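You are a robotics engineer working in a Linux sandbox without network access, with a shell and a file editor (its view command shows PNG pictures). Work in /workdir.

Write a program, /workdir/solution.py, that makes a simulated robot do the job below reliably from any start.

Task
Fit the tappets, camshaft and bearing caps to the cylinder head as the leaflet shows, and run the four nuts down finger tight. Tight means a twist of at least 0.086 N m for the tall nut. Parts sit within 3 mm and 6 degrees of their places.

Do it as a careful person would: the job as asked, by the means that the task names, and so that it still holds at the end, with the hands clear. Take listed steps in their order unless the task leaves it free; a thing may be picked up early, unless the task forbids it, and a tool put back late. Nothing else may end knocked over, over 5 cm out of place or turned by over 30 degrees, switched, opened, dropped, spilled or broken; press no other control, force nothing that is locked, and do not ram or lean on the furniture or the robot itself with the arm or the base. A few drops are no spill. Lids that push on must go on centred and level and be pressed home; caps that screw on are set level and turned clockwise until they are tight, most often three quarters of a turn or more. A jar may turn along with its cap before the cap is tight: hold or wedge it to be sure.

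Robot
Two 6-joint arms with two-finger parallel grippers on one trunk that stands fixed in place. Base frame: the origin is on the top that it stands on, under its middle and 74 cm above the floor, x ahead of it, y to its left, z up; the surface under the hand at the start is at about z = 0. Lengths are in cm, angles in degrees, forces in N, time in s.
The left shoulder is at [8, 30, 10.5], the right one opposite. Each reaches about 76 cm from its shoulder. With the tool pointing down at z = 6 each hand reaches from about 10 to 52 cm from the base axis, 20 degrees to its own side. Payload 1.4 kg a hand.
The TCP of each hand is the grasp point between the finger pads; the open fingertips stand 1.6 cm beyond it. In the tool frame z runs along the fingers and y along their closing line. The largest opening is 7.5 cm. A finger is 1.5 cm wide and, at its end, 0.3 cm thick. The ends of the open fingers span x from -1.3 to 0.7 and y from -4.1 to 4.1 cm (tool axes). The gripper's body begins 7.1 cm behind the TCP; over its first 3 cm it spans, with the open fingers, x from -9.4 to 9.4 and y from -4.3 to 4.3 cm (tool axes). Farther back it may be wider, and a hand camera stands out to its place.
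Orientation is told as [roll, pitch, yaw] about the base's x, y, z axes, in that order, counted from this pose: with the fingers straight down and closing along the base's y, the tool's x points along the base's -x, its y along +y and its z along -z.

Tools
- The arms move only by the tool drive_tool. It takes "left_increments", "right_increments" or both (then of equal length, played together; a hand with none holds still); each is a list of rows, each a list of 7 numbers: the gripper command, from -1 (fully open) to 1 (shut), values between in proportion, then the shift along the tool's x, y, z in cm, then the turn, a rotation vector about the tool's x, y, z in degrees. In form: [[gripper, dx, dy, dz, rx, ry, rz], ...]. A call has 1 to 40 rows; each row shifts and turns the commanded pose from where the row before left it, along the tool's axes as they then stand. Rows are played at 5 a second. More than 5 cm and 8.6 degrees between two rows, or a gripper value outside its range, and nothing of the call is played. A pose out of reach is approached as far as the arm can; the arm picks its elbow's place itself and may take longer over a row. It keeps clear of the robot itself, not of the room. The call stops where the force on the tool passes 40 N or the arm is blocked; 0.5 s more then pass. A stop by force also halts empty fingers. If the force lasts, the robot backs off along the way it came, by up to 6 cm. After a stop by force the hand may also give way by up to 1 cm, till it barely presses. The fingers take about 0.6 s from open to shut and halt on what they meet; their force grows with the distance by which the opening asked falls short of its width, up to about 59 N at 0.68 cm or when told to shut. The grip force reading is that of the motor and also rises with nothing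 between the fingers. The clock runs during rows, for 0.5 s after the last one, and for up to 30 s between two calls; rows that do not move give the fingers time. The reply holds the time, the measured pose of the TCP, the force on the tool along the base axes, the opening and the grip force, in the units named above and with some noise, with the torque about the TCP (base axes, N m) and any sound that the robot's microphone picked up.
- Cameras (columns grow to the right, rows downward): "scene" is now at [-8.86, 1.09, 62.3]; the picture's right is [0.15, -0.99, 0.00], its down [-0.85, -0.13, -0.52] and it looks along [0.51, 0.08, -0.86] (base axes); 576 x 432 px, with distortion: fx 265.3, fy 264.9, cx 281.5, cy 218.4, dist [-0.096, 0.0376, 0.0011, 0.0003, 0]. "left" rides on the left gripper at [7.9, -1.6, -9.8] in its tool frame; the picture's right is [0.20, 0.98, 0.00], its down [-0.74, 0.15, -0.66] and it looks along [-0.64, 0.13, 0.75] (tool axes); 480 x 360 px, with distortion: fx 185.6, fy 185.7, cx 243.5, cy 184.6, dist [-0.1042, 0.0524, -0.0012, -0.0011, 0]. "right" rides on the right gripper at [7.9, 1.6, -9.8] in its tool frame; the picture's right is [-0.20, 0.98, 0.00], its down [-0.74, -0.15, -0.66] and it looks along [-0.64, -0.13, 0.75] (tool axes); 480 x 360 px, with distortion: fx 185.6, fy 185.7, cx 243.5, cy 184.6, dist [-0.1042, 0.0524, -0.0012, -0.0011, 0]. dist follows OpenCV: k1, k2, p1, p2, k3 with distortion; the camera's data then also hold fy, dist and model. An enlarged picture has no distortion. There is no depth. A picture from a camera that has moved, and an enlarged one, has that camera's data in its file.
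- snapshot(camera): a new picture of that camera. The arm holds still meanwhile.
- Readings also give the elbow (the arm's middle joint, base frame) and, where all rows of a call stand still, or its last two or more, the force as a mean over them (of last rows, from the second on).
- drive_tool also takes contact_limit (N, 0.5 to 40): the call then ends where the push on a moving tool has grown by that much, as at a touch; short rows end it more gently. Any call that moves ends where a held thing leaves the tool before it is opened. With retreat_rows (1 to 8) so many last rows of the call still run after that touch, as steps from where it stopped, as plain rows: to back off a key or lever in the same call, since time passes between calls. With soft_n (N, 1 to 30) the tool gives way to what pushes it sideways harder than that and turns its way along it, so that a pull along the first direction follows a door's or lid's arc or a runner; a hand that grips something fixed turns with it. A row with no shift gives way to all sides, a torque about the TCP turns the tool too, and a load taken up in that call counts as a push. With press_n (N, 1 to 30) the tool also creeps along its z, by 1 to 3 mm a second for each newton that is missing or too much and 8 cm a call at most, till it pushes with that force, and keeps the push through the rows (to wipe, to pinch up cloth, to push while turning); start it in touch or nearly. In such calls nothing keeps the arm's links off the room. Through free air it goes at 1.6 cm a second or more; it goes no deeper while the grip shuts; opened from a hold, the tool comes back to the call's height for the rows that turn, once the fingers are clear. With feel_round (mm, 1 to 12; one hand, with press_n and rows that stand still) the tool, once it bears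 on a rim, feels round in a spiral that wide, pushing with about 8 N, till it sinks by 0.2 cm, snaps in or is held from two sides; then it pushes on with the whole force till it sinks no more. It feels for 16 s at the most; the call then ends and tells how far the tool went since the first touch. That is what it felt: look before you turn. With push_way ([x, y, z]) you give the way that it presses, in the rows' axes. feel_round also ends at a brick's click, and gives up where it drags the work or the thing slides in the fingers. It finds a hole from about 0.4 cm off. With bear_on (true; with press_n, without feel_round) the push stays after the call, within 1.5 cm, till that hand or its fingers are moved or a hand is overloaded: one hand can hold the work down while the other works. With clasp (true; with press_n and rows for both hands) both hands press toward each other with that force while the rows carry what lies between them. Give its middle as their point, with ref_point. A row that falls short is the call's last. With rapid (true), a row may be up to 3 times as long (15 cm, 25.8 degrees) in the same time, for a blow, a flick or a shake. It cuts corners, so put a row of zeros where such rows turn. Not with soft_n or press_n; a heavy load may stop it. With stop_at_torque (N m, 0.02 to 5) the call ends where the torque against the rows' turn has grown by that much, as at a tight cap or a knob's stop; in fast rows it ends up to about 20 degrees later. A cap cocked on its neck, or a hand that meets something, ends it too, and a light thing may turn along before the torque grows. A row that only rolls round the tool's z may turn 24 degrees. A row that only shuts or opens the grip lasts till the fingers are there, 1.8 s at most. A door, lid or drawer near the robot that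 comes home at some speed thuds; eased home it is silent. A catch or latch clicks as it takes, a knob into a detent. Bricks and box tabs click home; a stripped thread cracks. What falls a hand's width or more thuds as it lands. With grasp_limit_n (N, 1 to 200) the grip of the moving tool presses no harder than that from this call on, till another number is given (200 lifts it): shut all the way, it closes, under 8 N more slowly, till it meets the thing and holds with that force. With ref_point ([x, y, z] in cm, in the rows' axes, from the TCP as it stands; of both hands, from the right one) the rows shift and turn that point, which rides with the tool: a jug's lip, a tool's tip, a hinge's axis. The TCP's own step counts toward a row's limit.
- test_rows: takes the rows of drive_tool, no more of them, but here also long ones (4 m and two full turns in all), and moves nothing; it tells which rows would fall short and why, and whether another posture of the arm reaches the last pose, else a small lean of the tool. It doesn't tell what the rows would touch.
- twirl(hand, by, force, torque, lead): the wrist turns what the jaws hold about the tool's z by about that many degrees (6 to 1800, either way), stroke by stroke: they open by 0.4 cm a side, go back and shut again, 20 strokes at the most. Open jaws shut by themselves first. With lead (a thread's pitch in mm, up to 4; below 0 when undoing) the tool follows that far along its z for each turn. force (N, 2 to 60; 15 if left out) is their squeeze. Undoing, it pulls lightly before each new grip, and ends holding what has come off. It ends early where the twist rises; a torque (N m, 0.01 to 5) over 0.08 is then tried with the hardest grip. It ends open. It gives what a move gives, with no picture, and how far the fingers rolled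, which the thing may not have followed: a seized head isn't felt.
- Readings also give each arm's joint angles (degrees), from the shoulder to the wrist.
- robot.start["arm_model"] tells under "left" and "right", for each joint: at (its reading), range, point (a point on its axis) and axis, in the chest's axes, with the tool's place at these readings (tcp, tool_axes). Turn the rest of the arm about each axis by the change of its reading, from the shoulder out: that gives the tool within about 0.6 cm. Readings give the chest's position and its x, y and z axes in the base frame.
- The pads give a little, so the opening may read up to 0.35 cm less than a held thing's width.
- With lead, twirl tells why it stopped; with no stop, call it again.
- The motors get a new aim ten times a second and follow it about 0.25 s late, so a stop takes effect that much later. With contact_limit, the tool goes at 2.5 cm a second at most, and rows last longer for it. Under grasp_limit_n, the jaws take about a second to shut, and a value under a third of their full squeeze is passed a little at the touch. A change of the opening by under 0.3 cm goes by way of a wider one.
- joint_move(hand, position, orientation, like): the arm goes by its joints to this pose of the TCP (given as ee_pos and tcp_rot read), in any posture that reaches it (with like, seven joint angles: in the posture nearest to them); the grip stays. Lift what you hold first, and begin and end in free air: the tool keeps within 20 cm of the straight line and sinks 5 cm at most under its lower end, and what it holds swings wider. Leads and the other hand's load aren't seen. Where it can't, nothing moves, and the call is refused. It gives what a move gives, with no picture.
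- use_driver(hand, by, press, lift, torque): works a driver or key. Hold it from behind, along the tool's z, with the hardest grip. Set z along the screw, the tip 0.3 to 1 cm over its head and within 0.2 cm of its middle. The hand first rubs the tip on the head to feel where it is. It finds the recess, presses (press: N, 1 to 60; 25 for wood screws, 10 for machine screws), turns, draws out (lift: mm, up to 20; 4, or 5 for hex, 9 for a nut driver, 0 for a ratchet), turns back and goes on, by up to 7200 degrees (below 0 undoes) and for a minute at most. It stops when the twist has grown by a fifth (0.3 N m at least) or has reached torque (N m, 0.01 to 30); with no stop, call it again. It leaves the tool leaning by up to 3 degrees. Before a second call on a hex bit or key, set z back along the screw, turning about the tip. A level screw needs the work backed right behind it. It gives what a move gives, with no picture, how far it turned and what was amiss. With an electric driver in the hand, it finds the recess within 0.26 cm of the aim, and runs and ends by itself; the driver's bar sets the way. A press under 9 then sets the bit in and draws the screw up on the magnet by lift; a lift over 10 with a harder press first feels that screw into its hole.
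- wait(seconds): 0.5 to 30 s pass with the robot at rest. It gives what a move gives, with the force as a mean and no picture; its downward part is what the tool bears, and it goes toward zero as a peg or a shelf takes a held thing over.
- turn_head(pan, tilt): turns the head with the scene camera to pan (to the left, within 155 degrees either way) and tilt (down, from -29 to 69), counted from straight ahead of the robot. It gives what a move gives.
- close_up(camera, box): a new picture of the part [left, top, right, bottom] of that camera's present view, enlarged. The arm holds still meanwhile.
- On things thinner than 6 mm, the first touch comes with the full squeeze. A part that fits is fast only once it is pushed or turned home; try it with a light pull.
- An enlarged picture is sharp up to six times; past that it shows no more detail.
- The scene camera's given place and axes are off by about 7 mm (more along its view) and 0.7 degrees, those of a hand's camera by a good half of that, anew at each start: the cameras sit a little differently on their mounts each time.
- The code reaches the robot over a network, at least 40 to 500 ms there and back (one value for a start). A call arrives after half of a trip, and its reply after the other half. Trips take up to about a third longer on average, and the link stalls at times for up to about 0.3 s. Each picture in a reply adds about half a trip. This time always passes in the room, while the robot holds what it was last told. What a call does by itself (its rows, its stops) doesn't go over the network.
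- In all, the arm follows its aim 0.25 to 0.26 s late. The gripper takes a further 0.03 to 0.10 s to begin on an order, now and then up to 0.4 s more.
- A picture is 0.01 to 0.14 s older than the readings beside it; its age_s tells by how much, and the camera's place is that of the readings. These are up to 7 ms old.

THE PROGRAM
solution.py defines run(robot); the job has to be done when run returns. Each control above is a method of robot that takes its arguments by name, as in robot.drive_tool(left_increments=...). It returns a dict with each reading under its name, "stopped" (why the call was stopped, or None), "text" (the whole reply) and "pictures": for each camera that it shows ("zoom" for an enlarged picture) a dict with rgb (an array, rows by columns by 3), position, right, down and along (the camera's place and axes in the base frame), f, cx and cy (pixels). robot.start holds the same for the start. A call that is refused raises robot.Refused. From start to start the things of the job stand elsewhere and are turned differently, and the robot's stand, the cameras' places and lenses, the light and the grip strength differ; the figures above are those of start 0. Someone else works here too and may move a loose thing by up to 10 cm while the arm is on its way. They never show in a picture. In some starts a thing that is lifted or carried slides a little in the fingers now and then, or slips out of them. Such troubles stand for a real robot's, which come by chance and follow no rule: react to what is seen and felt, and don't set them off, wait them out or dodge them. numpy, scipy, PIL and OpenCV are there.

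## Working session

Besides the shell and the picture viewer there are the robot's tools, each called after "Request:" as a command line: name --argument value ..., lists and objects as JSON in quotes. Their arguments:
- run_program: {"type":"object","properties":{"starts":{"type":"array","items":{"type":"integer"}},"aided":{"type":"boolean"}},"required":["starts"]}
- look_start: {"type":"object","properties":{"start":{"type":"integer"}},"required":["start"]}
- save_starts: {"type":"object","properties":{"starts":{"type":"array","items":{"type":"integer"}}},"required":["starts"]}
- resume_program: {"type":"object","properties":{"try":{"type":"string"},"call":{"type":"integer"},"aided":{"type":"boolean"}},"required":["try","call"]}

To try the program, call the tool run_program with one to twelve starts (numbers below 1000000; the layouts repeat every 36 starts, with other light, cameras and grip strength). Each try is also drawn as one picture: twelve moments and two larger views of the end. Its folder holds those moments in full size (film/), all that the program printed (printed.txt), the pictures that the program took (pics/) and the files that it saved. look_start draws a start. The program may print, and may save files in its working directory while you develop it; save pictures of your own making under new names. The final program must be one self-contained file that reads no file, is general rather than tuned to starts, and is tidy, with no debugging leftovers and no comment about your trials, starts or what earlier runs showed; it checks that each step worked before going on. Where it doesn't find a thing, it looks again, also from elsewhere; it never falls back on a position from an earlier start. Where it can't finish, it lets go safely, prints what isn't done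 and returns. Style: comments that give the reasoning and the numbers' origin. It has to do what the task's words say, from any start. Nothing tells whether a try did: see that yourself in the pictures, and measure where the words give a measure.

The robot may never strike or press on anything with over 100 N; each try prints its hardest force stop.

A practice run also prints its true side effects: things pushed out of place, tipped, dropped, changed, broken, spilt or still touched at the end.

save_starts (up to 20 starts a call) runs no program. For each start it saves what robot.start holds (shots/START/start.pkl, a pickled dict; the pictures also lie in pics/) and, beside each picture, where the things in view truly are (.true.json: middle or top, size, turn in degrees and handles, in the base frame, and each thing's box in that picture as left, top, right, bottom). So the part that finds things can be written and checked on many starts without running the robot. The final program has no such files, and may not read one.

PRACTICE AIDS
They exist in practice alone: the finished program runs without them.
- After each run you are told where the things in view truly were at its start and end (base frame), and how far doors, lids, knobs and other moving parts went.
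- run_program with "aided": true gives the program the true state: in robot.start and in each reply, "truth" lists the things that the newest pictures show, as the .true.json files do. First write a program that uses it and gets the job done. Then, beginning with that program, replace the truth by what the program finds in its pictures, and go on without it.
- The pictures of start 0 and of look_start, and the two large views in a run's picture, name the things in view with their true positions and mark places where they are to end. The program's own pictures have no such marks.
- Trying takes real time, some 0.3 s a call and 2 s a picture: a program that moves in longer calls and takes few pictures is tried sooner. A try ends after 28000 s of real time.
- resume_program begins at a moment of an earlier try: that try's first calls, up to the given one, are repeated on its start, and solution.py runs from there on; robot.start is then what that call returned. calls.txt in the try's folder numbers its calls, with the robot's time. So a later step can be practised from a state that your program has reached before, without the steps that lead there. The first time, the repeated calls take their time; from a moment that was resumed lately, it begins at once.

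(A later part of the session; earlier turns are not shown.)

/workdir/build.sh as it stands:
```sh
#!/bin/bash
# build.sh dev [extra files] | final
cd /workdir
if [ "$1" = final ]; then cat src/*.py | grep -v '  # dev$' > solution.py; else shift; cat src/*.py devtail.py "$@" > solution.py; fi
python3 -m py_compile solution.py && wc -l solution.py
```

```bash
cd /workdir && sed -n 283,310p src/e_arm.py; sed -n 1,40p src/f_eyes.py; cat src/h_find.py
```

```text
            far = [np.abs((q - end) * LEVERS).sum(1) for end in (start, goal)]
            need = np.minimum(margin, np.minimum(ends[0] + 0.1 * far[0], ends[1] + 0.1 * far[1]) - 0.25)
            return all((self.gaps(q[i::3], solids, load=self.load) >= need[i::3]).all() for i in range(min(3, len(q))))

        if free([goal]):
            return [goal]
        # Detours: two postures along the way, raised at the shoulder and otherwise varied.
        for spread in (0.5, 1.0, 2.0):
            share = np.sort(rng.choice([0, 0, 0.3, 0.5, 0.7, 1, 1], (150, 2)), axis=1)[..., None]
            change = rng.normal(0, spread, (150, 1, 6)) * [3, 6, 10, 12, 6, 12] - [0, 12 * spread, 0, 0, 0, 0]
            vias = start + share * (goal - start) + change + rng.normal(0, 3 * spread, (150, 2, 6))
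            vias = np.clip(vias, self.chain.limits[:, 0] + 4, self.chain.limits[:, 1] - 4)
            vias = vias[self.gaps(vias.reshape(-1, 6), solids, load=self.load).reshape(-1, 2).min(1) > margin]
            ways = [[a, b, goal] for a, b in vias]
            ways.sort(key=lambda way: np.linalg.norm(np.diff([start] + way, axis=0) * LEVERS, axis=1).sum())
            for way in ways:
                if free(way):
                    return way
        return None

    def travel(self, goal, solids, margin=1.5, step=3.5):
        way = None if np.isnan(goal).any() else self.route(goal, solids, margin)
        if way is None:
            raise Trouble(f"no free way for the {self.side} arm")
        if self.glide(way, step):
            raise Trouble(f"the {self.side} arm was stopped on its way")


# ---------------------------------------------------------------- cameras and calibration

class Eye:
    """A camera, on an arm or (without one) on the pole. Its views carry `pose`, where it truly was."""

    def __init__(self, robot, name, arm=None):
        self.robot, self.name, self.arm = robot, name, arm
        picture = robot.start["pictures"][name]
        self.size = np.array(picture["rgb"].shape[1::-1], float)
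        self.f, self.c = picture["f"], np.array([picture["cx"], picture["cy"]])
        self.bulge = picture["dist"][:2]
        self.error = np.eye(4)  # the pole camera's true place in its told axes
        self.read = View(picture).read

    def where(self):
        return self.arm.tool() @ self.arm.mount if self.arm else self.read @ self.error

    def develop(self, picture):
        view = View(picture)
        self.read, view.eye = view.read, self
        if self.arm:
            self.arm.note_pose(view.read @ inv(self.arm.told_mount))
            view.q = self.arm.q + self.arm.play
            view.fingers = moved(Fingers(self.arm.opening).screens, inv(self.arm.mount))
        else:
            view.fingers = []
        view.pose = self.where()
        return view

    def snapshot(self):
        return self.develop(self.robot.snapshot(camera=self.name)["pictures"][self.name])

    def pixels(self, points, camera=None):
        """Where points show in the plain picture, and which of them lie in it."""
        q = apply(inv(self.where() if camera is None else camera), points)
        xy = q[..., :2] / np.maximum(q[..., 2:], 1e-3)
        r2 = np.minimum((xy ** 2).sum(-1, keepdims=True), 1.5)
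        pixels = self.c + self.f * xy * (1 + self.bulge[0] * r2 + self.bulge[1] * r2 ** 2)


# ---------------------------------------------------------------- finding the loose parts

def greenness(view, sigma=0.8):
    """Log of green over red: about 0.45 on the mat and 0 on metal, whatever the light."""
    soft = view.soft(sigma)
    return np.log((soft[..., 1] + 12) / (soft[..., 0] + 12))


def silhouette(view, solids, grow=0.0):
    """The pixels that solids (base axes) cover, each grown by so many cm."""
    mask = np.zeros(view.size[::-1], np.uint8)
    for solid in solids:
        q = apply(inv(view.pose), solid.corners)
        front, back = q[q[:, 2] >= 2], q[q[:, 2] < 2]
        if len(front):
            cuts = front[:, None] + (back - front[:, None]) * ((2 - front[:, 2:]) / (back[:, 2] - front[:, 2:]))[..., None]
            q = np.r_[front, cuts.reshape(-1, 3)]
            pixels = view.pixel(q[:, None] + ring_points((0, 0, 0), grow, 6)).reshape(-1, 2)
            cv2.fillConvexPoly(mask, cv2.convexHull(np.rint(pixels).astype(np.int32)), 1)
    return mask > 0


def mat_in(view):
    """The mat as a thin solid: the hull of the picture's large green areas."""
    green = greenness(view, 1.5)
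    green = (green > np.percentile(green, 90) - 0.17).astype(np.uint8)
    _, labels, stats, _ = cv2.connectedComponentsWithStats(cv2.erode(green, np.ones((3, 3))))
    ground, down = on_plane(view, grid_of(view), 0.0)
    points = ground[down & (labels > 0) & (stats[labels, cv2.CC_STAT_AREA] > 300)][:, :2]
    outline = cv2.approxPolyDP(cv2.convexHull(points.astype(np.float32)), 1.0, True)[:, 0]
    return Solid([(x, y, z) for x, y in outline for z in (-50, 50)])


def leaflet_in(view, model, head, screens):
    """The card stands behind the head and faces the same way, give or take."""
    guesses = [inv(view.pose) @ head @ flat_pose(x, y, 0, yaw) for x in (27, 34) for y in (-6, 6) for yaw in (-10, 0, 10)]
    return search(view, model, guesses, prior_of((6, 6, 0.5), (0.7, 0.7, 6)), 8.0, screens, 8, 13 * Z)


def lying(model, lie, yaw, spot):
    """A model in one of its ways to lie, turned by the yaw, with its middle over the spot."""
    T = flat_pose(0, 0, 0, yaw) @ lie
    return pose((np.asarray(spot) - apply(T, model.middle)) * [1, 1, 0]) @ T


class Patch:
    """A connected part of a picture that is neither mat nor anything known."""

    def __init__(self, view, mask):
        self.mask, pixels = mask, np.argwhere(mask)[:, ::-1]
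        self.points = on_plane(view, pixels, 1.2)[0]
        self.middle = self.points.mean(0)
        self.area = len(pixels) * (np.linalg.norm(self.middle - view.pose[:3, 3]) / view.f) ** 2
        way = np.linalg.eigh(np.cov((self.points - self.middle)[:, :2].T) + 1e-6 * np.eye(2))[1][:, 1]
        self.yaw, self.length = yaw_of(way), np.ptp(self.points[:, :2] @ way)
        colours = np.log(view.soft(0.7)[mask] + 12)
        self.brass = np.mean(colours[:, 0] - colours[:, 2] > 0.45)


class Finder(Cell):
    """Looks for the loose parts."""

    def __init__(self, robot):
        super().__init__(robot)
        self.large, self.small = Tappet("large tappet", 1.45), Tappet("small tappet", 1.2)
        self.camshaft, self.cap, self.nut = Camshaft(), Cap(), Nut()
        self.wanted = {self.large: 2, self.small: 2, self.camshaft: 1, self.cap: 2, self.nut: 4}
        self.dropped = set()  # the kinds of part that may lie in any way
        self.unseen = None

    def missing(self):
        return [model for model, count in self.wanted.items() if sum(p.model is model for p in self.parts) < count]

    def on_head(self, T):
        x, y, z = apply(inv(self.head), T[:3, 3])
        return abs(x) < 7 and -14 < y < 17 and z > 4

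    def known(self, view):
        """All that a view should show, apart from the camera's own housing."""
        solids = self.fixtures() + [s for part in self.parts for s in part.solids()]
        return solids + [s for arm in self.arms.values() for s in arm.solids() if s.distance(view.pose[:3, 3]) > 1]

    def find_room(self):
        """The mat with the wall behind it, and the leaflet."""
        bearing = yaw_of(apply(self.head, 30 * X))
        for pan, tilt in ((0, 60), (bearing, 50), (bearing - 20, 45), (bearing + 20, 55)):
            view = self.aim_scene(pan, tilt)
            if self.mat is None:
                self.mat = mat_in(view)
            screens = moved([s for arm in self.arms.values() for s in arm.solids()], inv(view.pose))
            fit = leaflet_in(view, self.leaflet_model, self.head, screens)
            self.shown(view, self.leaflet_model, fit, screens)  # dev
            if fit.score > 0.6 and fit.count > 80:
                self.leaflet = levelled(view.pose @ fit.T)
                return
        raise Trouble("the leaflet is not to be seen")

    def strange(self, view):
        """For each pixel 1 where bare mat should show and does not, -1 where it does, and 0 elsewhere."""
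        ground, down = on_plane(view, grid_of(view), 0.0)
        free = down & (self.mat.distance(ground) < -2.5) & ~silhouette(view, self.known(view), 0.6)
        if free.sum() < 100:
            return np.zeros(free.shape, int)
        green, light = greenness(view), view.soft(0.8)[..., 1]
        strange = (green < np.median(green[free]) - 0.15) | (light < 0.3 * np.median(light[free]))
        return np.where(cv2.morphologyEx(strange.astype(np.uint8), cv2.MORPH_CLOSE, np.ones((3, 3))), 1, -1) * free

    def patches(self, view):
        count, labels, stats, _ = cv2.connectedComponentsWithStats((self.strange(view) > 0).astype(np.uint8))
        found = [Patch(view, labels == i) for i in range(1, count) if stats[i, cv2.CC_STAT_AREA] > 5]
        return sorted((patch for patch in found if patch.area > 0.6), key=lambda patch: -patch.area)

    def fit_part(self, view, model, guesses, reach, screens, prior=None, tries=3):
        """The best fit from guesses in base axes. Without a prior the part is taken to lie level as guessed."""
        def level(T):
            return prior_at(view.pose @ T, (2, 2, 0.15), (0.5, 0.5, 10), model.middle)

        fit = search(view, model, [inv(view.pose) @ T for T in guesses], level if prior is None else prior,
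                     reach, screens, tries, model.middle)
        if model.name == "camshaft" and fit.score > 0.3 and reach > 0.9:
            # Only the lobes show how it is rolled, so try it all round.
            rolled = [fit.T @ pose(R=about(Y, roll)) for roll in range(0, 360, 30)]
            fits = [fit_edges(view, model, T, prior_of(0.3, (1, 15, 2)), 5.0, screens) for T in rolled]
            fit = max(fits, key=lambda fit: fit.score)
        return fit

    def lies_at(self, model, rank, spot, yaw=None):
        """Guesses for a part in one of its lies; `yaw` is the direction of its length, if that is known."""
        lie, period = model.lies[rank]
        yaws = range(0, max(period, 1), 15) if yaw is None else \
            [yaw + flip + off for flip in range(0, period, 180) for off in (0, -6, 6, -14, 14)]
        return [lying(model, lie, yaw, spot) for yaw in yaws]

    def identify(self, view, patch):
        """The small part that explains the patch, if any. It stands upright unless it clearly does not."""
        screens = moved(self.known(view), inv(view.pose))
        models = [m for m in self.missing() if (m is self.nut) == (patch.brass > 0.4) or patch.length > 5]
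        best = (0.0, None, None)
        for rank in range(3):
            for model in models:
                likely = rank == 0 or model in self.dropped
                if model is self.camshaft or rank >= len(model.lies) or (not likely and best[0] > 0.6):
                    continue
                guesses = self.lies_at(model, rank, patch.middle, patch.yaw if min(model.length, patch.length) > 5 else None)
                fit = self.fit_part(view, model, guesses, 1.0 + 0.5 * min(abs(model.length - patch.length), 8), screens)
                T = view.pose @ fit.T
                covered = (silhouette(view, moved(model.solids, T), 0.2) & patch.mask).sum() / patch.mask.sum()
                merit = fit.score * fit.count / (fit.count + 8) * min(1.0, 0.75 + covered / 2) * (covered > 0.1)
                merit -= 0.1 * (not likely)
                self.shown(view, model, fit, screens, f"rank {rank} merit {merit:.2f} covered {covered:.2f}")  # dev
                if merit > best[0]:
                    best = (merit, model, T)
        return Part(*best[1:]) if best[0] > 0.55 else None

    def find_camshaft(self, view, patches):
        """Much of it may be hidden: try every way that it could lie through a patch without crossing bare mat."""
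        strange = self.strange(view)
        strange[cv2.dilate((strange > 0).astype(np.uint8), np.ones((3, 3))) > 0] = 1
        yaws = np.arange(0, 180, 4.0)
        ways = spin(2, yaws)[:, None, :, 1]
        spots = np.array([patch.middle for patch in patches[:8]])
        spots += (view.pose[:3, 3] - spots) * 0.8 / (view.pose[2, 3] - 1.2)  # its axis is about 2 cm up
        middles = spots[:, None, None] + ways * np.arange(-12, 12.5)[:, None]
        points = middles[..., None, :] + ways[..., None, :] * np.linspace(-11.5, 11.5, 24)[:, None]
        pixels = np.rint(view.pixel(apply(inv(view.pose), points))).astype(int)
        u, v = np.moveaxis(np.clip(pixels, 0, view.size - 1), -1, 0)
        seen = strange[v, u] * view.inside(pixels)
        merit = (seen > 0).sum(-1) - 2 * (seen < 0).sum(-1) + 4 * np.minimum(clearance(points, 1.1, self.fixtures()), 0)
        for _ in range(2):
            best = np.unravel_index(merit.argmax(), merit.shape)
            if merit[best] < 2:
                return
            spot, yaw = middles[best], yaws[best[1]]
            merit[(np.linalg.norm(middles - spot, axis=-1) < 5) & (np.abs(wrap(yaws - yaw, 180)) < 15)[:, None]] = 0
            if self.check_camshaft(view.eye, self.lies_at(self.camshaft, 0, spot, yaw), 3.0):
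                return

    def check_camshaft(self, eye, guesses, reach, prior=None):
        view = eye.zoom(apply(guesses[0], corners_of(self.camshaft.solids)), 1 + reach)
        screens = moved(self.known(view), inv(view.pose))
        fit = self.fit_part(view, self.camshaft, guesses, reach, screens, prior, 6)
        self.shown(view, self.camshaft, fit, screens)  # dev
        if fit.score > 0.55 and fit.count > 80:
            self.parts.append(Part(self.camshaft, view.pose @ fit.T))
        return self.camshaft not in self.missing()

    def scan(self, eye):
        """Take a picture, and a close-up of each patch in it."""
        view = eye.snapshot()
        hidden = silhouette(view, self.known(view), 1.5)
        q = apply(inv(view.pose), self.unseen)
        u, v = np.clip(np.rint(view.pixel(q)).astype(int), 0, view.size - 1).T
        self.unseen = self.unseen[hidden[v, u] | (q[:, 2] < 2) | ~view.inside(view.pixel(q), 10)]
        patches = self.patches(view)
        if self.camshaft in self.missing() and patches and patches[0].length > 11:
            self.find_camshaft(view, patches)
        for patch in self.patches(view)[:20]:
            if self.missing() in ([], [self.camshaft]) or silhouette(view, self.known(view), 0.6)[patch.mask].mean() > 0.8:
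                continue
            close = eye.zoom(patch.points, 3.0)
            for _ in range(3):  # parts that lie close together make one patch
                near = [p for p in self.patches(close) if np.linalg.norm(p.middle - patch.middle) < 1.5 + patch.length / 2]
                part = self.identify(close, near[0]) if near else None
                if part is None:
                    break
                self.parts.append(part)
        if self.camshaft in self.missing() and self.patches(view):
            self.find_camshaft(view, self.patches(view))

    def viewpoint(self, arm):
        """A free posture whose camera sees the most of the unseen mat, and how much that is."""
        n, rng, eye = 600, self.rng, self.eyes[arm.side]
        points = self.unseen[rng.integers(len(self.unseen), size=n)] + rng.uniform((-12, -12, 10), (8, 12, 26), (n, 3))
        q = arm.posture(tool_poses(arm, points, rng.uniform(-10, 50, n), rng.normal(0, 12, n), rng.uniform(-110, 110, n)))
        q = np.r_[q[arm.chain.room(q) > 3][:100], [parked(arm)]]
        q = q[arm.gaps(q, self.obstacles(arm)) > 2.5]
        screens, seen = self.fixtures() + self.other(arm).solids(), []
        for camera in arm.tool(q) @ arm.mount:
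            pixels, shown = eye.pixels(self.unseen, camera)
            shown &= (np.abs(pixels / eye.size - (0.5, 0.27)) < (0.4, 0.21)).all(1)  # the fingers fill the lower half
            shown &= np.linalg.norm(self.unseen - camera[:3, 3], axis=1) < 50
            seen.append(in_sight(camera[:3, 3], self.unseen[shown], screens, 0.7).sum())
        return (max(seen), q[np.argmax(seen)]) if seen else (0, None)

    def survey(self):
        """Find the parts on the mat anew: from the pole, then with the hands wherever that can't see."""
        for arm in self.arms.values():
            self.park(arm)
        self.parts, self.unknown = [part for part in self.parts if self.on_head(part.pose)], ANY_PART
        cells = np.array([(x, y, 1.0) for x in np.arange(-15, 75, 2.0) for y in np.arange(-70, 71, 2.0)])
        reach = np.min([np.linalg.norm(cells - arm.chain.base, axis=1) for arm in self.arms.values()], axis=0)
        cells = cells[(self.mat.distance(cells) < -3) & (reach > 7) & (reach < 60)]
        self.unseen = cells[clearance(cells[:, None], 0.0, self.fixtures(), -9) > 0.7]
        self.aim_scene(0)
        if self.camshaft in self.missing():
            rest = self.head @ REST
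            self.check_camshaft(self.eyes["scene"], [rest, rest @ flat_pose(0, 0, 0, 180)], 1.0, prior_of(0.3, 1))
        self.scan(self.eyes["scene"])
        if self.missing():
            for arm in self.arms.values():
                self.park(arm, -15)
            self.scan(self.eyes["scene"])
            for arm in self.arms.values():
                self.park(arm)
        for _ in range(10):
            if not self.missing() or not len(self.unseen):
                break
            (count, q), arm = max(((self.viewpoint(arm), arm) for arm in self.arms.values()), key=lambda v: v[0][0])
            self.note("viewpoint", arm.side, count, len(self.unseen), [m.name for m in self.missing()])  # dev
            if count and arm.route(q, self.obstacles(arm), 2.5):
                arm.travel(q, self.obstacles(arm), 2.5)
                self.scan(self.eyes[arm.side])
                self.park(arm)
        self.unknown = []
```

```bash
cd /workdir && cat src/i_plan.py src/j_job.py
```

```text
# ---------------------------------------------------------------- planning which hand takes what where

RISE = 4.0  # a hand comes down onto a part and leaves it straight, over this height
MOVE = 3.0  # the cost of setting a part down and taking it up again, against 0.2 to 1.5 for an awkward posture
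WIDE, NARROW = 1.6, 0.8  # by how much the fingers open beyond a part: with room to spare, and without


def reach_costs(arm, tools):
    """What tool poses cost by how near the joints come to their limits; endless where the arm can't get.

    Near full stretch the joints' friction moves the tool the most, so that costs too.
    """
    q = arm.posture(np.array([tools, up(tools, RISE)]))
    room = arm.chain.room(q).min(0)
    stretch = np.clip(70 - q[0, ..., 2], 0, None) / 50
    return np.where(room > 2, 3 / np.maximum(room, 2) + np.abs(q[0, ..., 5]) / 150 + stretch, np.inf)


def room_costs(arm, tools, opening, solids, slack=0.0):
    """What tool poses cost by how near the hand comes to other things on its way down."""
    costs = np.zeros(len(tools))
    for height in (0, RISE / 4, RISE / 2, RISE):
        for some in np.array_split(np.flatnonzero(costs < np.inf), 1 + len(tools) // 300):
            if len(some):
                gaps = arm.gaps(arm.posture(up(tools[some], height)), solids, opening, tips=0.8) + slack
                costs[some] = np.maximum(costs[some], np.where(gaps > 0.1, 0.15 / np.clip(gaps, 0.1, 1), np.inf))
    return costs


class Move:
    """An arm takes a part with the tool at `grasp` in the part's axes, and the closing fingers square it up to
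    `hold`. It is brought to `end`, which is goal number `goal` or, if that is None, a stop on the way."""

    def __init__(self, cost, arm, grasp, hold, opening, end, goal):
        self.cost, self.arm, self.grasp, self.hold, self.opening = cost, arm, grasp, hold, opening
        self.end, self.goal = end, goal


class Planner(Finder):
    """Chooses holds, and stops on the mat where one hold or one arm can't do the whole way."""

    def __init__(self, robot):
        super().__init__(robot)
        self.setbacks = 0  # of the step in hand; each makes the choice more random, so that it doesn't repeat itself

    def slots(self, part, count, lies):
        """Random free spots on the mat that the pole's camera sees: the part's poses there, and which lie each has."""
        model, n, rng = part.model, 6 * count, self.rng
        spots, kinds = rng.uniform((8, -45, 0), (50, 45, 0), (n, 3)), rng.integers(len(lies), size=n)
        slots = np.array([lying(model, lies[kind], rng.uniform(0, 360), spot) for spot, kind in zip(spots, kinds)])
        balls = balls_of(model, 1.5)[:, :3] @ slots[:, :3, :3].transpose(0, 2, 1) + slots[:, None, :3, 3]
        solids = self.fixtures() + [s for other in self.parts if other is not part for s in other.solids()]
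        solids += [s for arm in self.arms.values() for s in arm.solids(parked(arm))]
        free = (clearance(balls, 0.0, solids, -9) > 2.5) & (self.mat.distance(balls).max(1) < -8)
        free &= in_sight(self.eyes["scene"].where()[:3, 3], spots + Z, solids)
        return slots[free][:count], kinds[free][:count]

    def skews(self, part, count):
        """Poses a little off the part's own: it is light, and gives way as the fingers close on it."""
        middle = apply(part.pose, part.model.middle)
        turns = self.rng.uniform(-1, 1, (count, 3)) * np.radians([13, 13, 18 if part.model is self.nut else 4])
        return [pose(middle + self.rng.uniform(0, 0.3) * Z, turn(t)) @ pose(-middle) @ part.pose for t in turns]

    def plan(self, part, grips, goals, slots=(), skews=(), extra=0.0):
        """The first move of the cheapest way to any goal, or None; `extra` is what each goal costs in itself.

        Reach is quickly reckoned for all stations; room is slow to check, so only for those on the best way so far.
        """
        arms = list(self.arms.values())
        stations = np.array([part.pose, *skews, *goals, *slots])[:, None] @ grips.turns
        first = 1 + len(skews)
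        tools = stations[:, None] @ grips.holds[:, None]
        costs = np.array([reach_costs(arm, tools) for arm in arms]) + grips.efforts[:, None] / 2  # arm, station, hold, turn
        costs += self.rng.uniform(0, 0.5 * self.setbacks, costs.shape)
        costs[:, 1:first] += 0.5
        solids = [self.obstacles(arm, part, parked(self.other(arm))) for arm in arms]
        openings = [grips.width + (NARROW if self.on_head(T) or (skews and i < first) else WIDE)
                    for i, T in enumerate(stations[:, 0])]
        ends = np.full(len(stations), np.inf)
        ends[first:first + len(goals)] = extra
        checked = set()
        while True:
            best, value = costs.min(-1), ends
            for _ in range(4):
                arrivals = (best + value[:, None])[:, first:]
                ways = best + arrivals.min(1)[:, None] + MOVE
                value = np.where(ends < np.inf, ends, ways.min((0, 2)))
            moves, here = [], value[:first].argmin()
            cost = value[here]
            if cost == np.inf:
                return None
            while ends[here] == np.inf:
                a, hold = np.unravel_index(ways[:, here].argmin(), ways[:, here].shape)
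                moves.append((a, hold, here, first + arrivals[a, :, hold].argmin()))
                here = moves[-1][3]
            new = {(a, station) for a, _, *both in moves for station in both} - checked
            if not new:
                a, hold, i, j = moves[0]
                start, end = (stations[k, costs[a, k, hold].argmin()] for k in (i, j))
                return Move(cost, arms[a], inv(part.pose) @ start @ grips.holds[hold], grips.holds[hold], openings[i],
                            end, j - first if ends[j] < np.inf else None)
            for a, i in new:
                near = np.isfinite(costs[a, i])
                costs[a, i, near] += room_costs(arms[a], tools[i, near], openings[i], solids[a])
            checked |= new

    def upright(self, part):
        return part.model is self.camshaft or angle_between(part.pose[:3, 2], Z) < 25

    def plan_with_stops(self, part, goal):
        lies = self.camshaft.righting(None)[2] if part.model is self.camshaft else [np.eye(4)]
        for count, skews in ((1, []), (2, self.skews(part, 40))):
            slots = self.slots(part, count * (200 if part.model is self.camshaft else 40), lies)[0]
            move = self.plan(part, part.model.grips, [goal], slots, skews)
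            if move:
                return move
        return None

    def plan_righting(self, part):
        """A move toward standing a toppled part on the mat, and how it will lie after that move."""
        grips, ends, waits = part.model.righting(part.pose)
        for skews in ([], self.skews(part, 25)):
            goals, kinds = self.slots(part, 120, [release for release, _ in ends])
            tilts = np.array([angle_between(release[2, :3] * np.sign(release[2] @ lie[2]), lie[2, :3]) for release, lie in ends])
            move = self.plan(part, grips, goals, self.slots(part, 50, waits)[0], skews, tilts[kinds] / 15)
            if move and move.goal is None:
                return move, move.end
            if move:
                release, lie = ends[kinds[move.goal]]
                yaw = yaw_of((goals[move.goal] @ inv(release))[:3, 0])
                return move, lying(part.model, lie, yaw, apply(move.end, part.model.middle))
        return None, None


# ---------------------------------------------------------------- handling the parts

class Place:
    """Where a part belongs, in the head's axes. It begins to go in at `entry` above that, and is let go at `drop`."""

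    def __init__(self, name, model, point, entry, drop=0.0):
        self.name, self.model, self.seat, self.entry, self.drop = name, model, pose(point), entry, drop


NUT_SEAT = TOWER_TOP + Cap.height
NUT_SET = STUD_TOP - 0.4  # a nut slides this far onto its stud before the thread takes
PITCH = 0.15
CAMSHAFT_WEIGHT = 5.3
# Where to try next when a part does not go in: the bores and holes catch from about 1.5 mm off.
PROBES = np.r_[[(0, 0, 0)] * 2, ring_points((0, 0, 0), 0.15, 6)]


class Handler(Planner):
    """Picks parts up, fits them and sets them down, checking each by sight."""

    def lose(self, part, why):
        """Give up on where a part is, so that it is looked for."""
        if part.arm:
            part.arm.load, part.arm.weight = None, 0.0
            self.dropped.add(part.model)
        self.parts.remove(part)
        return Trouble(why)

    def close_up(self, arm, part, reach):
        """A close-up of a part from a hand's camera, with the model to fit in it and what may hide that."""
        view = self.eyes[arm.side].zoom(corners_of(part.solids()), reach + 0.3, 0.6)
        screens = self.screens(view, part) + moved(self.head_model.solids + rest_solids(), inv(view.pose) @ self.head)
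        return view, plain(part.model) if part.arm or self.on_head(part.pose) else part.model, screens

    def sight(self, arm, part, reach, prior, guesses=(np.eye(4),)):
        """A part's pose as a hand's camera sees it, or None if it does not show within reach."""
        view, model, screens = self.close_up(arm, part, reach)
        fit = self.fit_part(view, model, [part.pose @ T for T in guesses], reach, screens, prior)
        self.shown(view, model, fit, screens, "held" if part.arm else "", part.pose)  # dev
        return view.pose @ fit.T if fit.score > 0.45 and fit.count > 15 else None

    def locate(self, arm, part, reach):
        """Find a resting part anew, for someone may have moved it."""
        yaws = (0, -20, 20) if reach > 0.7 and part.model is self.nut and self.upright(part) else (0,)
        tilt = 3 if self.on_head(part.pose) else 0.7
        T = self.sight(arm, part, reach, prior_at(part.pose, (1, 1, 0.3), (tilt, tilt, 6), part.model.middle),
                       [flat_pose(0, 0, 0, yaw) for yaw in yaws])
        if T is None:
            raise self.lose(part, f"a {part.model.name} is not where it should be")
        part.rests = T

    def check_hold(self, arm, part):
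        """See how the part sits in the fingers. It can only slide and pivot between them."""
        if arm.opening < 1.0:
            raise self.lose(part, f"the {part.model.name} slipped out of the fingers")
        pivot = apply(inv(part.held), 0.7 * Z)
        for reach, tilts in ((0.5, (0,)), (0.89, (0, -10, 10, -20, 20, -35, 35))):
            guesses = [inv(part.held) @ pose(0.7 * Z, about(Y, tilt)) @ pose(-0.7 * Z) @ part.held for tilt in tilts]
            T = self.sight(arm, part, reach, prior_at(part.held, (0.4, 0.1, 0.4), (1.5, 5, 1.5), pivot), guesses)
            if T is not None:
                self.carry(arm, part, inv(arm.tool()) @ T)
                return
        raise Trouble(f"the {part.model.name} does not show in the fingers")

    def carry(self, arm, part, held):
        part.arm, part.held, part.place = arm, held, None
        arm.load = balls_of(part.model, 0.8)
        arm.load[:, :3] = apply(held, arm.load[:, :3])
        arm.weight, arm.weight_at = CAMSHAFT_WEIGHT * (part.model is self.camshaft), apply(held, 2 * Y)

    def pick(self, part, move):
        arm, grasp, model = move.arm, move.grasp, part.model
        self.park(self.other(arm))
        arm.grip(move.opening, 2, grasp_limit_n=200)
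        arm.travel(arm.posture(up(part.pose @ grasp, RISE + 1)), self.obstacles(arm))
        for height, reach in ((1.5, 2.0), (0.0, 0.6)):
            self.locate(arm, part, reach)
            q = arm.posture(part.pose @ grasp)
            if arm.chain.room(q) < 0.5 or arm.gaps(q, self.obstacles(arm, part), tips=0.8) < -0.3:
                raise Trouble(f"no room for the hand at the {model.name}")
            if arm.straight(up(part.pose @ grasp, height)):
                raise Trouble(f"the hand met something at the {model.name}")
        self.say(arm, "down", part.pose @ grasp)  # dev
        arm.grip(0, 5)
        self.say(arm, "shut", part.pose @ grasp)  # dev
        if not 0.5 < move.opening - arm.opening < WIDE + 0.5 or arm.opening < 1.0:
            raise Trouble(f"the fingers did not get the {model.name}")
        held = inv(move.hold) @ flat_pose(0, 0, 0, 30 * (model is self.nut and arm.opening > 1.78))  # caught by its corners
        off = apply(inv(arm.tool()) @ part.pose, model.middle) - apply(inv(grasp), model.middle)
        self.carry(arm, part, pose(off * [1, 0, 1]) @ held)
        arm.straight(up(arm.tool(), RISE - 0.5))
        self.say(arm, "lifted")  # dev
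        self.check_hold(arm, part)

    def let_go(self, arm, part):
        """Open and draw back: straight up on the head, and out from under the part on the mat."""
        part.rests, part.arm, arm.load = part.pose, None, None
        arm.unload()
        arm.grip(arm.opening + NARROW, 3)
        back = nudge(arm.tool(), [0, 0, -2.2, 0, 0, 0])
        if not self.on_head(part.pose) and np.isfinite(reach_costs(arm, back)) and arm.gaps(arm.posture(back), self.obstacles(arm, part)) > 0.5:
            arm.straight(back, 0.5)
            arm.straight(up(arm.tool(), 1.5))
        else:
            arm.straight(up(arm.tool(), RISE - 1))

    def hold_costs(self, arm, part, ends):
        """What it costs to bring the part, as it is really held, to each of the poses."""
        tools = np.asarray(ends) @ inv(part.held)
        costs = reach_costs(arm, tools)
        near = np.isfinite(costs)
        costs[near] += room_costs(arm, tools[near], arm.opening + NARROW, self.obstacles(arm), 0.3)
        return costs

    def set_down(self, arm, part, wish=None, outcome=None):
        """Put the held part on the mat at the wished pose, from which it falls to the outcome; else on a near spot."""
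        if wish is None or self.hold_costs(arm, part, [wish])[0] == np.inf:
            lies = part.model.righting(None)[2] if part.model is self.camshaft else [lie for lie, _ in part.model.lies]
            ends, kinds = self.slots(part, 200, lies)
            ends = ends[:, None] @ part.model.grips.turns
            costs = self.hold_costs(arm, part, ends) + np.linalg.norm(ends[..., :3, 3] - part.pose[:3, 3], axis=-1) / 20
            costs += MOVE * kinds[:, None] * (part.model is not self.camshaft)
            if costs.min() == np.inf:
                raise Trouble(f"no spot to put the {part.model.name} down")
            wish, outcome = ends[np.unravel_index(costs.argmin(), costs.shape)], None
        arm.travel(arm.posture(up(wish @ inv(part.held), RISE - 1)), self.obstacles(arm))
        self.check_hold(arm, part)
        arm.straight(up(wish @ inv(part.held), 0.9))
        arm.lower(up(wish @ inv(part.held), -0.1))
        self.say(arm, "set down", wish @ inv(part.held))  # dev
        self.let_go(arm, part)
        part.rests = wish if outcome is None else outcome
        self.locate(arm, part, 2.0)

    def head_near(self, arm, T):
        """The head as this hand's camera sees it round a pose: what is left of the arm's errors cancels in it."""
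        head = self.sight_head(arm, apply(self.head, T[:3, 3]))
        if head is None:
            raise Trouble("the hand's camera does not make out the head")
        return head

    def insert(self, arm, part, place, seat):
        """Bring the held part to its seat (head's axes). It goes in freely or not at all, so it is never forced."""
        arm.travel(arm.posture(up(self.head @ seat @ inv(part.held), place.entry + 2)), self.obstacles(arm), 1.2)
        for probe in PROBES:
            self.check_hold(arm, part)
            if self.hold_costs(arm, part, [up(self.head @ seat, place.drop + 0.4)])[0] == np.inf:
                raise Trouble(f"the {part.model.name} has shifted too far in the fingers")
            arm.straight(up(self.head_near(arm, seat) @ seat @ inv(part.held), place.entry + 0.7))
            tool = pose(probe) @ self.head_near(arm, seat) @ seat @ inv(part.held)
            arm.land(up(tool, place.entry + 0.4), tries=4)
            self.say(arm, "hover", up(tool, place.entry + 0.4))  # dev
            short = arm.lower(up(tool, place.entry - 0.7))
            self.say(arm, "peck", up(tool, place.entry))  # dev
            if short < 0.42:
                break
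            arm.push(up(tool, -1.0), up(tool, 1.8))
        else:
            raise Trouble(f"the {part.model.name} does not go in")
        depth = -0.15
        if place.drop:  # the fingers must stay clear of the bore's rim, so a tappet slides the last bit by itself
            heights = np.arange(0, place.entry, 0.05)
            depth = heights[np.argmax(arm.gaps(arm.posture(np.array([up(tool, h) for h in heights])), self.obstacles(arm)) > 0.15)]
        arm.lower(up(tool, depth))
        self.say(arm, "seat", up(tool, depth))  # dev
        self.let_go(arm, part)
        part.rests = self.head @ seat

    def seen_on_head(self, arm, part):
        """A part's pose in the head's axes, both seen from one posture; and the head as that arm has it."""
        head = self.head_near(arm, inv(self.head) @ part.pose)
        part.rests = head @ inv(self.head) @ part.rests
        self.locate(arm, part, 0.8)
        seen = inv(head) @ part.rests
        part.rests = self.head @ seen
        return seen, head

    def check_seat(self, arm, part, place):
        """The part counts as fitted if it is seen well within the task's 3 mm and 6 degrees."""
        seen, _ = self.seen_on_head(arm, part)
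        turns = part.model.grips.turns
        off = min((gap(place.seat @ turn, seen) for turn in turns), key=lambda d: np.linalg.norm(d[3:]))
        off[5] *= len(turns) <= 2  # tappets and nuts may be turned any way
        self.note("   seat off", off[:3], np.degrees(off[3:]), truth=part)  # dev
        if np.linalg.norm(off[:3]) > 0.25 or np.linalg.norm(off[3:]) > np.radians(4.5):
            raise Trouble(f"the {part.model.name} does not sit in its place")
        part.place = place

    def bring(self, part, move, place=None, outcome=None):
        """Make a move. It ends in the place if there is one and the real hold allows it, otherwise on the mat."""
        self.note("move", part.model.name, move.arm.side, move.cost, part.pose[:3, 3], place.name if place else move.end[:3, 3], "lean", angle_between(move.hold[:3, 2], -Z), move.arm.posture(part.pose @ move.grasp).round(), move.arm.posture(move.end @ move.hold).round())  # dev
        self.pick(part, move)
        if place:
            seats = place.seat @ part.model.grips.turns
            costs = self.hold_costs(move.arm, part, up(self.head @ seats, place.drop + 0.4))
            if costs.min() < np.inf:
                self.insert(move.arm, part, place, seats[costs.argmin()])
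                self.check_seat(move.arm, part, place)
                return
        self.set_down(move.arm, part, None if place else move.end, outcome)
```

```bash
cd /workdir && cat src/k_nuts.py src/l_run.py; cat rl.py ed.py t18.py t16.py
```

```text
# ---------------------------------------------------------------- running the nuts down

NUT_GRIP = 15.0
NUT_OPEN = 2.6  # clears the corners, 1.96 cm apart, as the fingers swing back


class Fitter(Handler):
    """Runs the nuts down. The wrist can't point straight down this high, so the leaning hand swings round the stud."""

    def choose_stroke(self, nut):
        """The arm, the tool's pose on the nut at a stroke's start, and the stroke's length in degrees."""
        best = (np.inf,)
        holds = up(self.nut.grips.holds, 0.1)
        tools = yaws(15)[None] @ holds[:, None]
        low = up(nut.pose, NUT_SEAT - nut.pose[2, 3])
        for arm in self.arms.values():
            costs = np.maximum(reach_costs(arm, nut.pose @ tools), reach_costs(arm, low @ tools))
            near = np.isfinite(costs)
            if near.any():
                solids = self.obstacles(arm, nut, parked(self.other(arm)))
                costs[near] += room_costs(arm, low @ tools[near], NUT_OPEN, solids)
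            costs += self.nut.grips.efforts[:, None] + self.rng.uniform(0, 0.5 * self.setbacks, costs.shape)
            costs += 0.5 * (np.abs(arm.q - parked(arm)).max() < 3)  # the hand that is out anyway goes first
            for span in (120, 60):
                worst = np.max([np.roll(costs, k, 1) for k in range(span // 15 + 1)], axis=0)[:, ::4] + 240 / span
                hold, start = np.unravel_index(worst.argmin(), worst.shape)
                if worst.min() < best[0]:
                    best = (worst.min(), arm, tools[hold, 4 * start], span)
        if best[0] == np.inf:
            raise Trouble("no hand has room to turn a nut")
        self.note("stroke", best[0], best[1].side, best[3], best[1].posture(nut.pose @ best[2]))  # dev
        return best[1:]

    def follow_nut(self, arm, nut):
        """Look at a nut on its stud. Gives its pose as this arm has it, and its height on the head."""
        seen, head = self.seen_on_head(arm, nut)
        self.note("   nut", seen[:3, 3] - nut.place.seat[:3, 3], yaw_of(seen[:3, 0]), angle_between(seen[:3, 2], Z), truth=nut)  # dev
        if np.linalg.norm((seen - nut.place.seat)[:2, 3]) > 0.3 or angle_between(seen[:3, 2], Z) > 8:
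            nut.place = None
            raise Trouble("a nut does not sit on its stud")
        seen = flat_pose(*nut.place.seat[:2, 3], seen[2, 3], yaw_of(seen[:3, 0]))
        nut.rests = self.head @ seen
        return head @ seen, seen[2, 3]

    def run_down(self, nut):
        arm, grasp, span = self.choose_stroke(nut)
        self.park(self.other(arm))
        arm.grip(NUT_OPEN, 2)
        arm.travel(arm.posture(up(nut.pose @ grasp, 2.5)), self.obstacles(arm), 1.2)
        T, height = self.follow_nut(arm, nut)
        arm.straight(up(T @ grasp, 1.2))
        arm.land(T @ grasp, 0.1, 2)
        for stroke in range(45):
            if stroke % 4 == 3:
                T, height = self.follow_nut(arm, nut)
            swing = np.array([T @ flat_pose(0, 0, -PITCH * a / 360, -a) @ grasp for a in np.linspace(0, span, span // 8 + 1)])
            arm.grip(0, 4, grasp_limit_n=NUT_GRIP)
            self.say(arm, "grip %d" % stroke, swing[0])  # dev
            stopped = arm.glide(arm.posture(swing[1:]), stop_at_torque=0.15)
            self.say(arm, "turned", swing[-1], twist=True)  # dev
            if stopped or arm.opening > Nut.across + 0.1:
                break
            arm.grip(NUT_OPEN, 2)
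            T = up(T, -PITCH * span / 360)
            nut.rests = up(nut.rests, -PITCH * span / 360)
            arm.glide(arm.posture(np.array([T @ flat_pose(0, 0, 0, -a) @ grasp for a in np.linspace(span, 0, span // 8 + 1)[1:]])))
        arm.grip(NUT_OPEN, 2)
        arm.straight(up(arm.tool(), 2.5))
        arm.settle(arm.tool())
        self.follow_nut(arm, nut)
        nut.tight = True


# ---------------------------------------------------------------- the job

class Job(Fitter):
    """The leaflet's steps in their order, each tried anew after a setback."""

    def __init__(self, robot):
        super().__init__(robot)
        # A tappet's foot enters at the rim, the camshaft's journals at the saddles' edges, a cap at the studs' tips.
        self.places = [Place(f"the {model.name} at {y} cm", model, (0, y, DECK), RIM - DECK, 0.45)
                       for model, ys in ((self.large, (-2.4, 2.4)), (self.small, (-9.6, 9.6))) for y in ys]
        self.places.append(Place("the camshaft", self.camshaft, (0, 0, 10.0), 1.5))
        self.places += [Place(f"the cap at {y} cm", self.cap, (0, y, TOWER_TOP), STUD_TOP - TOWER_TOP) for y in (-TOWER_Y, TOWER_Y)]
        self.places += [Place(f"the nut at {x}, {y} cm", self.nut, (x, y, NUT_SET), STUD_TOP - NUT_SET)
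                        for x in (-STUD_X, STUD_X) for y in (-TOWER_Y, TOWER_Y)]
        self.calibrated = []

    def open_places(self):
        return [place for place in self.places if not any(part.place is place for part in self.parts)]

    def loose_nuts(self):
        return [part for part in self.parts if part.model is self.nut and part.place and not part.tight]

    def get_ready(self):
        for arm in self.arms.values():
            self.park(arm)
        if self.calibration is None:
            self.find_head()
        if self.leaflet is None:
            self.find_room()
        for arm in self.arms.values():
            if arm not in self.calibrated:
                self.calibrate(arm)
                self.calibrated.append(arm)
                self.park(arm)

    def fit_next(self):
        """One move toward the leaflet's first open step: the cheapest pairing of its parts and places."""
        model = self.open_places()[0].model
        places = [place for place in self.open_places() if place.model is model]
        parts = [part for part in self.parts if part.model is model and not part.place]
        if not parts:
            raise Trouble(f"a {model.name} is not to be found")
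        for part in parts:
            if not self.upright(part):
                move, outcome = self.plan_righting(part)
                if move is None:
                    raise Trouble(f"no hand can stand the {model.name} up")
                self.bring(part, move, None, outcome)
                return
        goals = [up(self.head @ place.seat, place.drop) for place in places]
        moves = [[self.plan(part, model.grips, [goal]) for goal in goals] for part in parts]
        costs = np.array([[move.cost if move else 3 * MOVE + 3 for move in row] for row in moves])
        i, j = min(zip(*linear_sum_assignment(costs)), key=lambda pair: costs[pair])
        move = moves[i][j] if costs[i, j] < 2 * MOVE + 2 else self.plan_with_stops(parts[i], goals[j])
        if move is None:
            raise Trouble(f"no hand can bring the {model.name}")
        self.bring(parts[i], move, None if move.goal is None else places[j])

    def recover(self):
        """Get the hands empty and clear of everything."""
        for arm in self.arms.values():
            part = next((part for part in self.parts if part.arm is arm), None)
            if part:
                arm.grip(0, 3)
            if part and arm.opening < 1.0:
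                self.lose(part, "")
                part = None
            if np.abs(arm.q - parked(arm)).max() < 3:
                continue
            if not part and arm.asked < 1:
                arm.grip(arm.opening + NARROW, 3)
            if arm.gaps(arm.q, self.obstacles(arm), load=arm.load) < 2:
                rises = [h for h in (RISE, 3, 2, 1) if arm.chain.room(arm.posture(up(arm.tool(), h))) > 0.5]
                arm.straight(up(arm.tool(), max(rises, default=0)))
            arm.settle(arm.tool(), 0.2, 2)
            if part:
                self.set_down(arm, part)

    def step(self):
        if len(self.calibrated) < 2:
            self.get_ready()
        if self.unknown or (self.missing() and self.setbacks):
            self.survey()
            self.surveyed()  # dev
        if self.loose_nuts():
            self.run_down(self.loose_nuts()[0])
        else:
            self.fit_next()

    def work(self):
        upset, done = False, 0
        while (self.open_places() or self.loose_nuts()) and self.setbacks < 8:
            try:
                if upset:
                    self.recover()
                upset = False
                self.step()
            except (Trouble, self.robot.Refused) as trouble:
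                print(f"Setback: {trouble}.")
                self.troubled()  # dev
                upset, self.setbacks = True, self.setbacks + 1
            progress = sum(bool(part.place) + part.tight for part in self.parts)
            if progress > done:
                done, self.setbacks = progress, 0

    def finish(self):
        try:
            if self.setbacks:
                self.recover()
            for arm in self.arms.values():
                self.park(arm)
        except (Trouble, self.robot.Refused) as trouble:
            print(f"The hands could not be drawn back: {trouble}.")
        undone = [place.name + " is not fitted" for place in self.open_places()]
        undone += [nut.place.name + " is not tight" for nut in self.loose_nuts()]
        print("Not done: " + "; ".join(undone) + "." if undone else "All parts are fitted and the four nuts are tight.")


def run(robot):
    job = Job(robot)
    job.work()
    job.finish()
"""run logs: rl.py RUN n n n  -> fits at these calls drawn to v/a.png"""
from dev import *
import cv2
G=load_src(); globals().update(G)
def runpath(r): return r if os.path.isdir(r) else glob.glob('/workdir/runs/%s*_start%s'%tuple(r.split(':')))[0]
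def unpack(r):
    r=dict(r)
    if r.get('pictures'): r['pictures']={k:dict(p,rgb=cv2.imdecode(p['rgb'],1)) for k,p in r['pictures'].items()}
    return r
def load(run):
    calls,fits=[],[]
    with open(runpath(run)+'/log.pkl','rb') as f:
        while True:
            try: x=pickle.load(f)
            except Exception: break
            if x[0]=='fit': fits.append(dict(x[2],n=x[1]))
            else: calls.append(x)
    return calls,fits
MODELS={'large tappet':Tappet('large tappet',1.45),'small tappet':Tappet('small tappet',1.2),'nut':Nut(),'cap':Cap(),'camshaft':Camshaft(),'Head':Head(),'Leaflet':Leaflet()}
def view_at(calls,n):
    p=unpack(calls[n][2])['pictures']; return View(p.get('zoom') or list(p.values())[0])
def fit_view(calls,f):
    n=f['n']
    while not calls[n][2].get('pictures'): n-=1
    v=view_at(calls,n); v.pose=f['pose']; m=MODELS[f['name']]
    return v,(plain(m) if f['plain'] else m),[Solid(c,p) for c,p in f['screens']]
def show(items,cols=3,scale=1.2,raw=False):
    imgs,labels=[],[]
    for run,ns in items:
        calls,fits=load(run)
        for n in ns:
            F=[f for f in fits if f['n']==n]
            if F:
                f=max(F,key=lambda f:f['score']); v,m,s=fit_view(calls,f)
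                im=draw(v,m,f['T'],s,scale,G) if not raw else cv2.resize(v.rgb,None,fx=scale,fy=scale); labels.append('%s %d %s %.2f'%(run,n,f['name'],f['score']))
            else: im=cv2.resize(view_at(calls,n).rgb,None,fx=scale,fy=scale); labels.append('%s %d'%(run,n))
            imgs.append(cv2.resize(im,(int(480*scale),int(360*scale)),interpolation=cv2.INTER_AREA))
    sheet('/workdir/v/a.png',imgs,cols,labels)
if __name__=='__main__':
    items=[]; raw=False; scale=1.1; cols=3
    for a in sys.argv[1:]:
        if a=='raw': raw=True
        elif a.startswith('x'): scale=float(a[1:])
        elif a.startswith('c'): cols=int(a[1:])
        elif ':' in a: items.append((a,[]))
        else: items[-1][1].append(int(a))
    show(items,cols,scale,raw)
def sub(f,a,b,cnt=1):
    f='/workdir/src/'+f if not f.startswith('/') else f
    s=open(f).read(); assert a in s,(f,a)
    assert cnt==0 or s.count(a)==1,('ambiguous',f,a,s.count(a))
    open(f,'w').write(s.replace(a,b))
from t16 import *
import t16
c=cell(2); c.unknown=[]; p=c.parts[-2]
t=time.time(); mv=c.plan_with_stops(p,c.head@pose((2.8,6,12.6))); print('tight',mv and (mv.cost,mv.arm.side,mv.goal,mv.opening,mv.arm.posture(p.pose@mv.grasp)),time.time()-t)
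c=cell(0); c.unknown=[]; rng=np.random.default_rng(0)
for m,ranks in ((c.small,(1,2)),(c.large,(1,2)),(c.nut,(1,)),(c.cap,(1,2))):
  p=[p for p in c.parts if p.model is m][0]
  for rank in ranks:
    for k in range(3):
        p.rests=c.slots(p,1,[m.lies[rank][0]])[0][0]; out=[]; t=time.time(); at=p.pose[:2,3].round()
        for i in range(5):
            if c.upright(p): break
            mv,o=c.plan_righting(p)
            if not mv: out.append('NONE'); break
            out.append('%s %.1f %s tilt %.0f lean %.0f/%.0f'%(mv.arm.side[0],mv.cost,mv.goal,angle_between(mv.end[:3,2],Z),angle_between((p.pose@mv.grasp)[:3,2],-Z),angle_between((mv.end@mv.hold)[:3,2],-Z))); p.rests=o
        print(m.name,rank,at,out,'%.0fs'%(time.time()-t),flush=True)
from dev import *
G=load_src('i'); globals().update(G)
def cell(n):
    r=FakeRobot(n); c=Planner(r); v=c.eyes['scene'].develop(r.start['pictures']['scene'])
    fit=head_in(v,c.head_model); c.calibration=Calibration(c.eyes,levelled(v.pose@fit.T)); c.mat=mat_in(v)
    M={'large bright tappet':c.large,'small black tappet':c.small,'tall nut':c.nut,'bearing cap':c.cap,'camshaft':c.camshaft}
    seen=[]
    for cam in ('scene','left','right'):
      for t in json.load(open(f'shots/{n}/pics/000_{cam}.true.json'))['things']:
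        if t['centre'] in seen: continue
        seen.append(t['centre'])
        if t['name']=='leaflet': c.leaflet=flat_pose(*t['centre'][:2],0,t['yaw']+90)
        elif t['name']=='camshaft':
            if t['centre'][2]>3.5: T=c.head@REST@flat_pose(0,0,0,0)
            else: T=lying(c.camshaft,c.camshaft.on_mat(t['tilt']*SG),t['yaw']+90,t['centre'])
            c.parts.append(Part(c.camshaft,T)); c.ct=t
        elif t['name'] in M: c.parts.append(Part(M[t['name']],flat_pose(*t['centre'][:2],0,t['yaw']+90)))
    return c
SG=1
if __name__=='__main__':
  for n in map(int,sys.argv[1:]):
    c=cell(n); t0=time.time(); out=[]
    steps=[(c.large,[pose((0,y,6.45)) for y in (-2.4,2.4)]),(c.small,[pose((0,y,6.45)) for y in (-9.6,9.6)]),(c.camshaft,[pose((0,0,10))]),(c.cap,[pose((0,y,10)) for y in (-6,6)]),(c.nut,[pose((x,y,12.6)) for x in (-2.8,2.8) for y in (-6,6)])]
    for m,places in steps:
        while places:
            P=[p for p in c.parts if p.model is m and not p.fitted]
            if not P: c.parts.append(Part(m,c.head@places.pop())); c.parts[-1].fitted=True; out.append('?'); continue
            goals=[c.head@p for p in places]
            mv=[(c.plan(p,goals),p) for p in P]; mv=[x for x in mv if x[0]]
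            if mv: move,p=min(mv,key=lambda x:x[0].cost)
            else: move,p=None,P[0]
            if not move or move.cost>2*MOVE+2:
                lies=[m.on_mat(r) for r in range(-50,91,20)] if m is c.camshaft else [np.eye(4)]
                move=c.plan(p,goals,c.slots(p,200 if m is c.camshaft else 50,lies))
            if not move: out.append(m.name[:3]+' NONE'); p.rests=c.head@places.pop(); p.fitted=True; continue
            out.append('%s%s%.1f%s'%(m.name[:3],move.arm.side[0].upper(),move.cost,'>' if move.goal is None else ''))
            p.rests=move.end
            if move.goal is not None: places.pop(move.goal); p.fitted=True
    print(n,c.head[:2,3].round(),'%.0f'%yaw_of(c.head[:3,0]),' '.join(out),'%.0fs'%(time.time()-t0),flush=True)
```

```bash
cd /workdir && ./build.sh dev
```

```text
2336 solution.py
```

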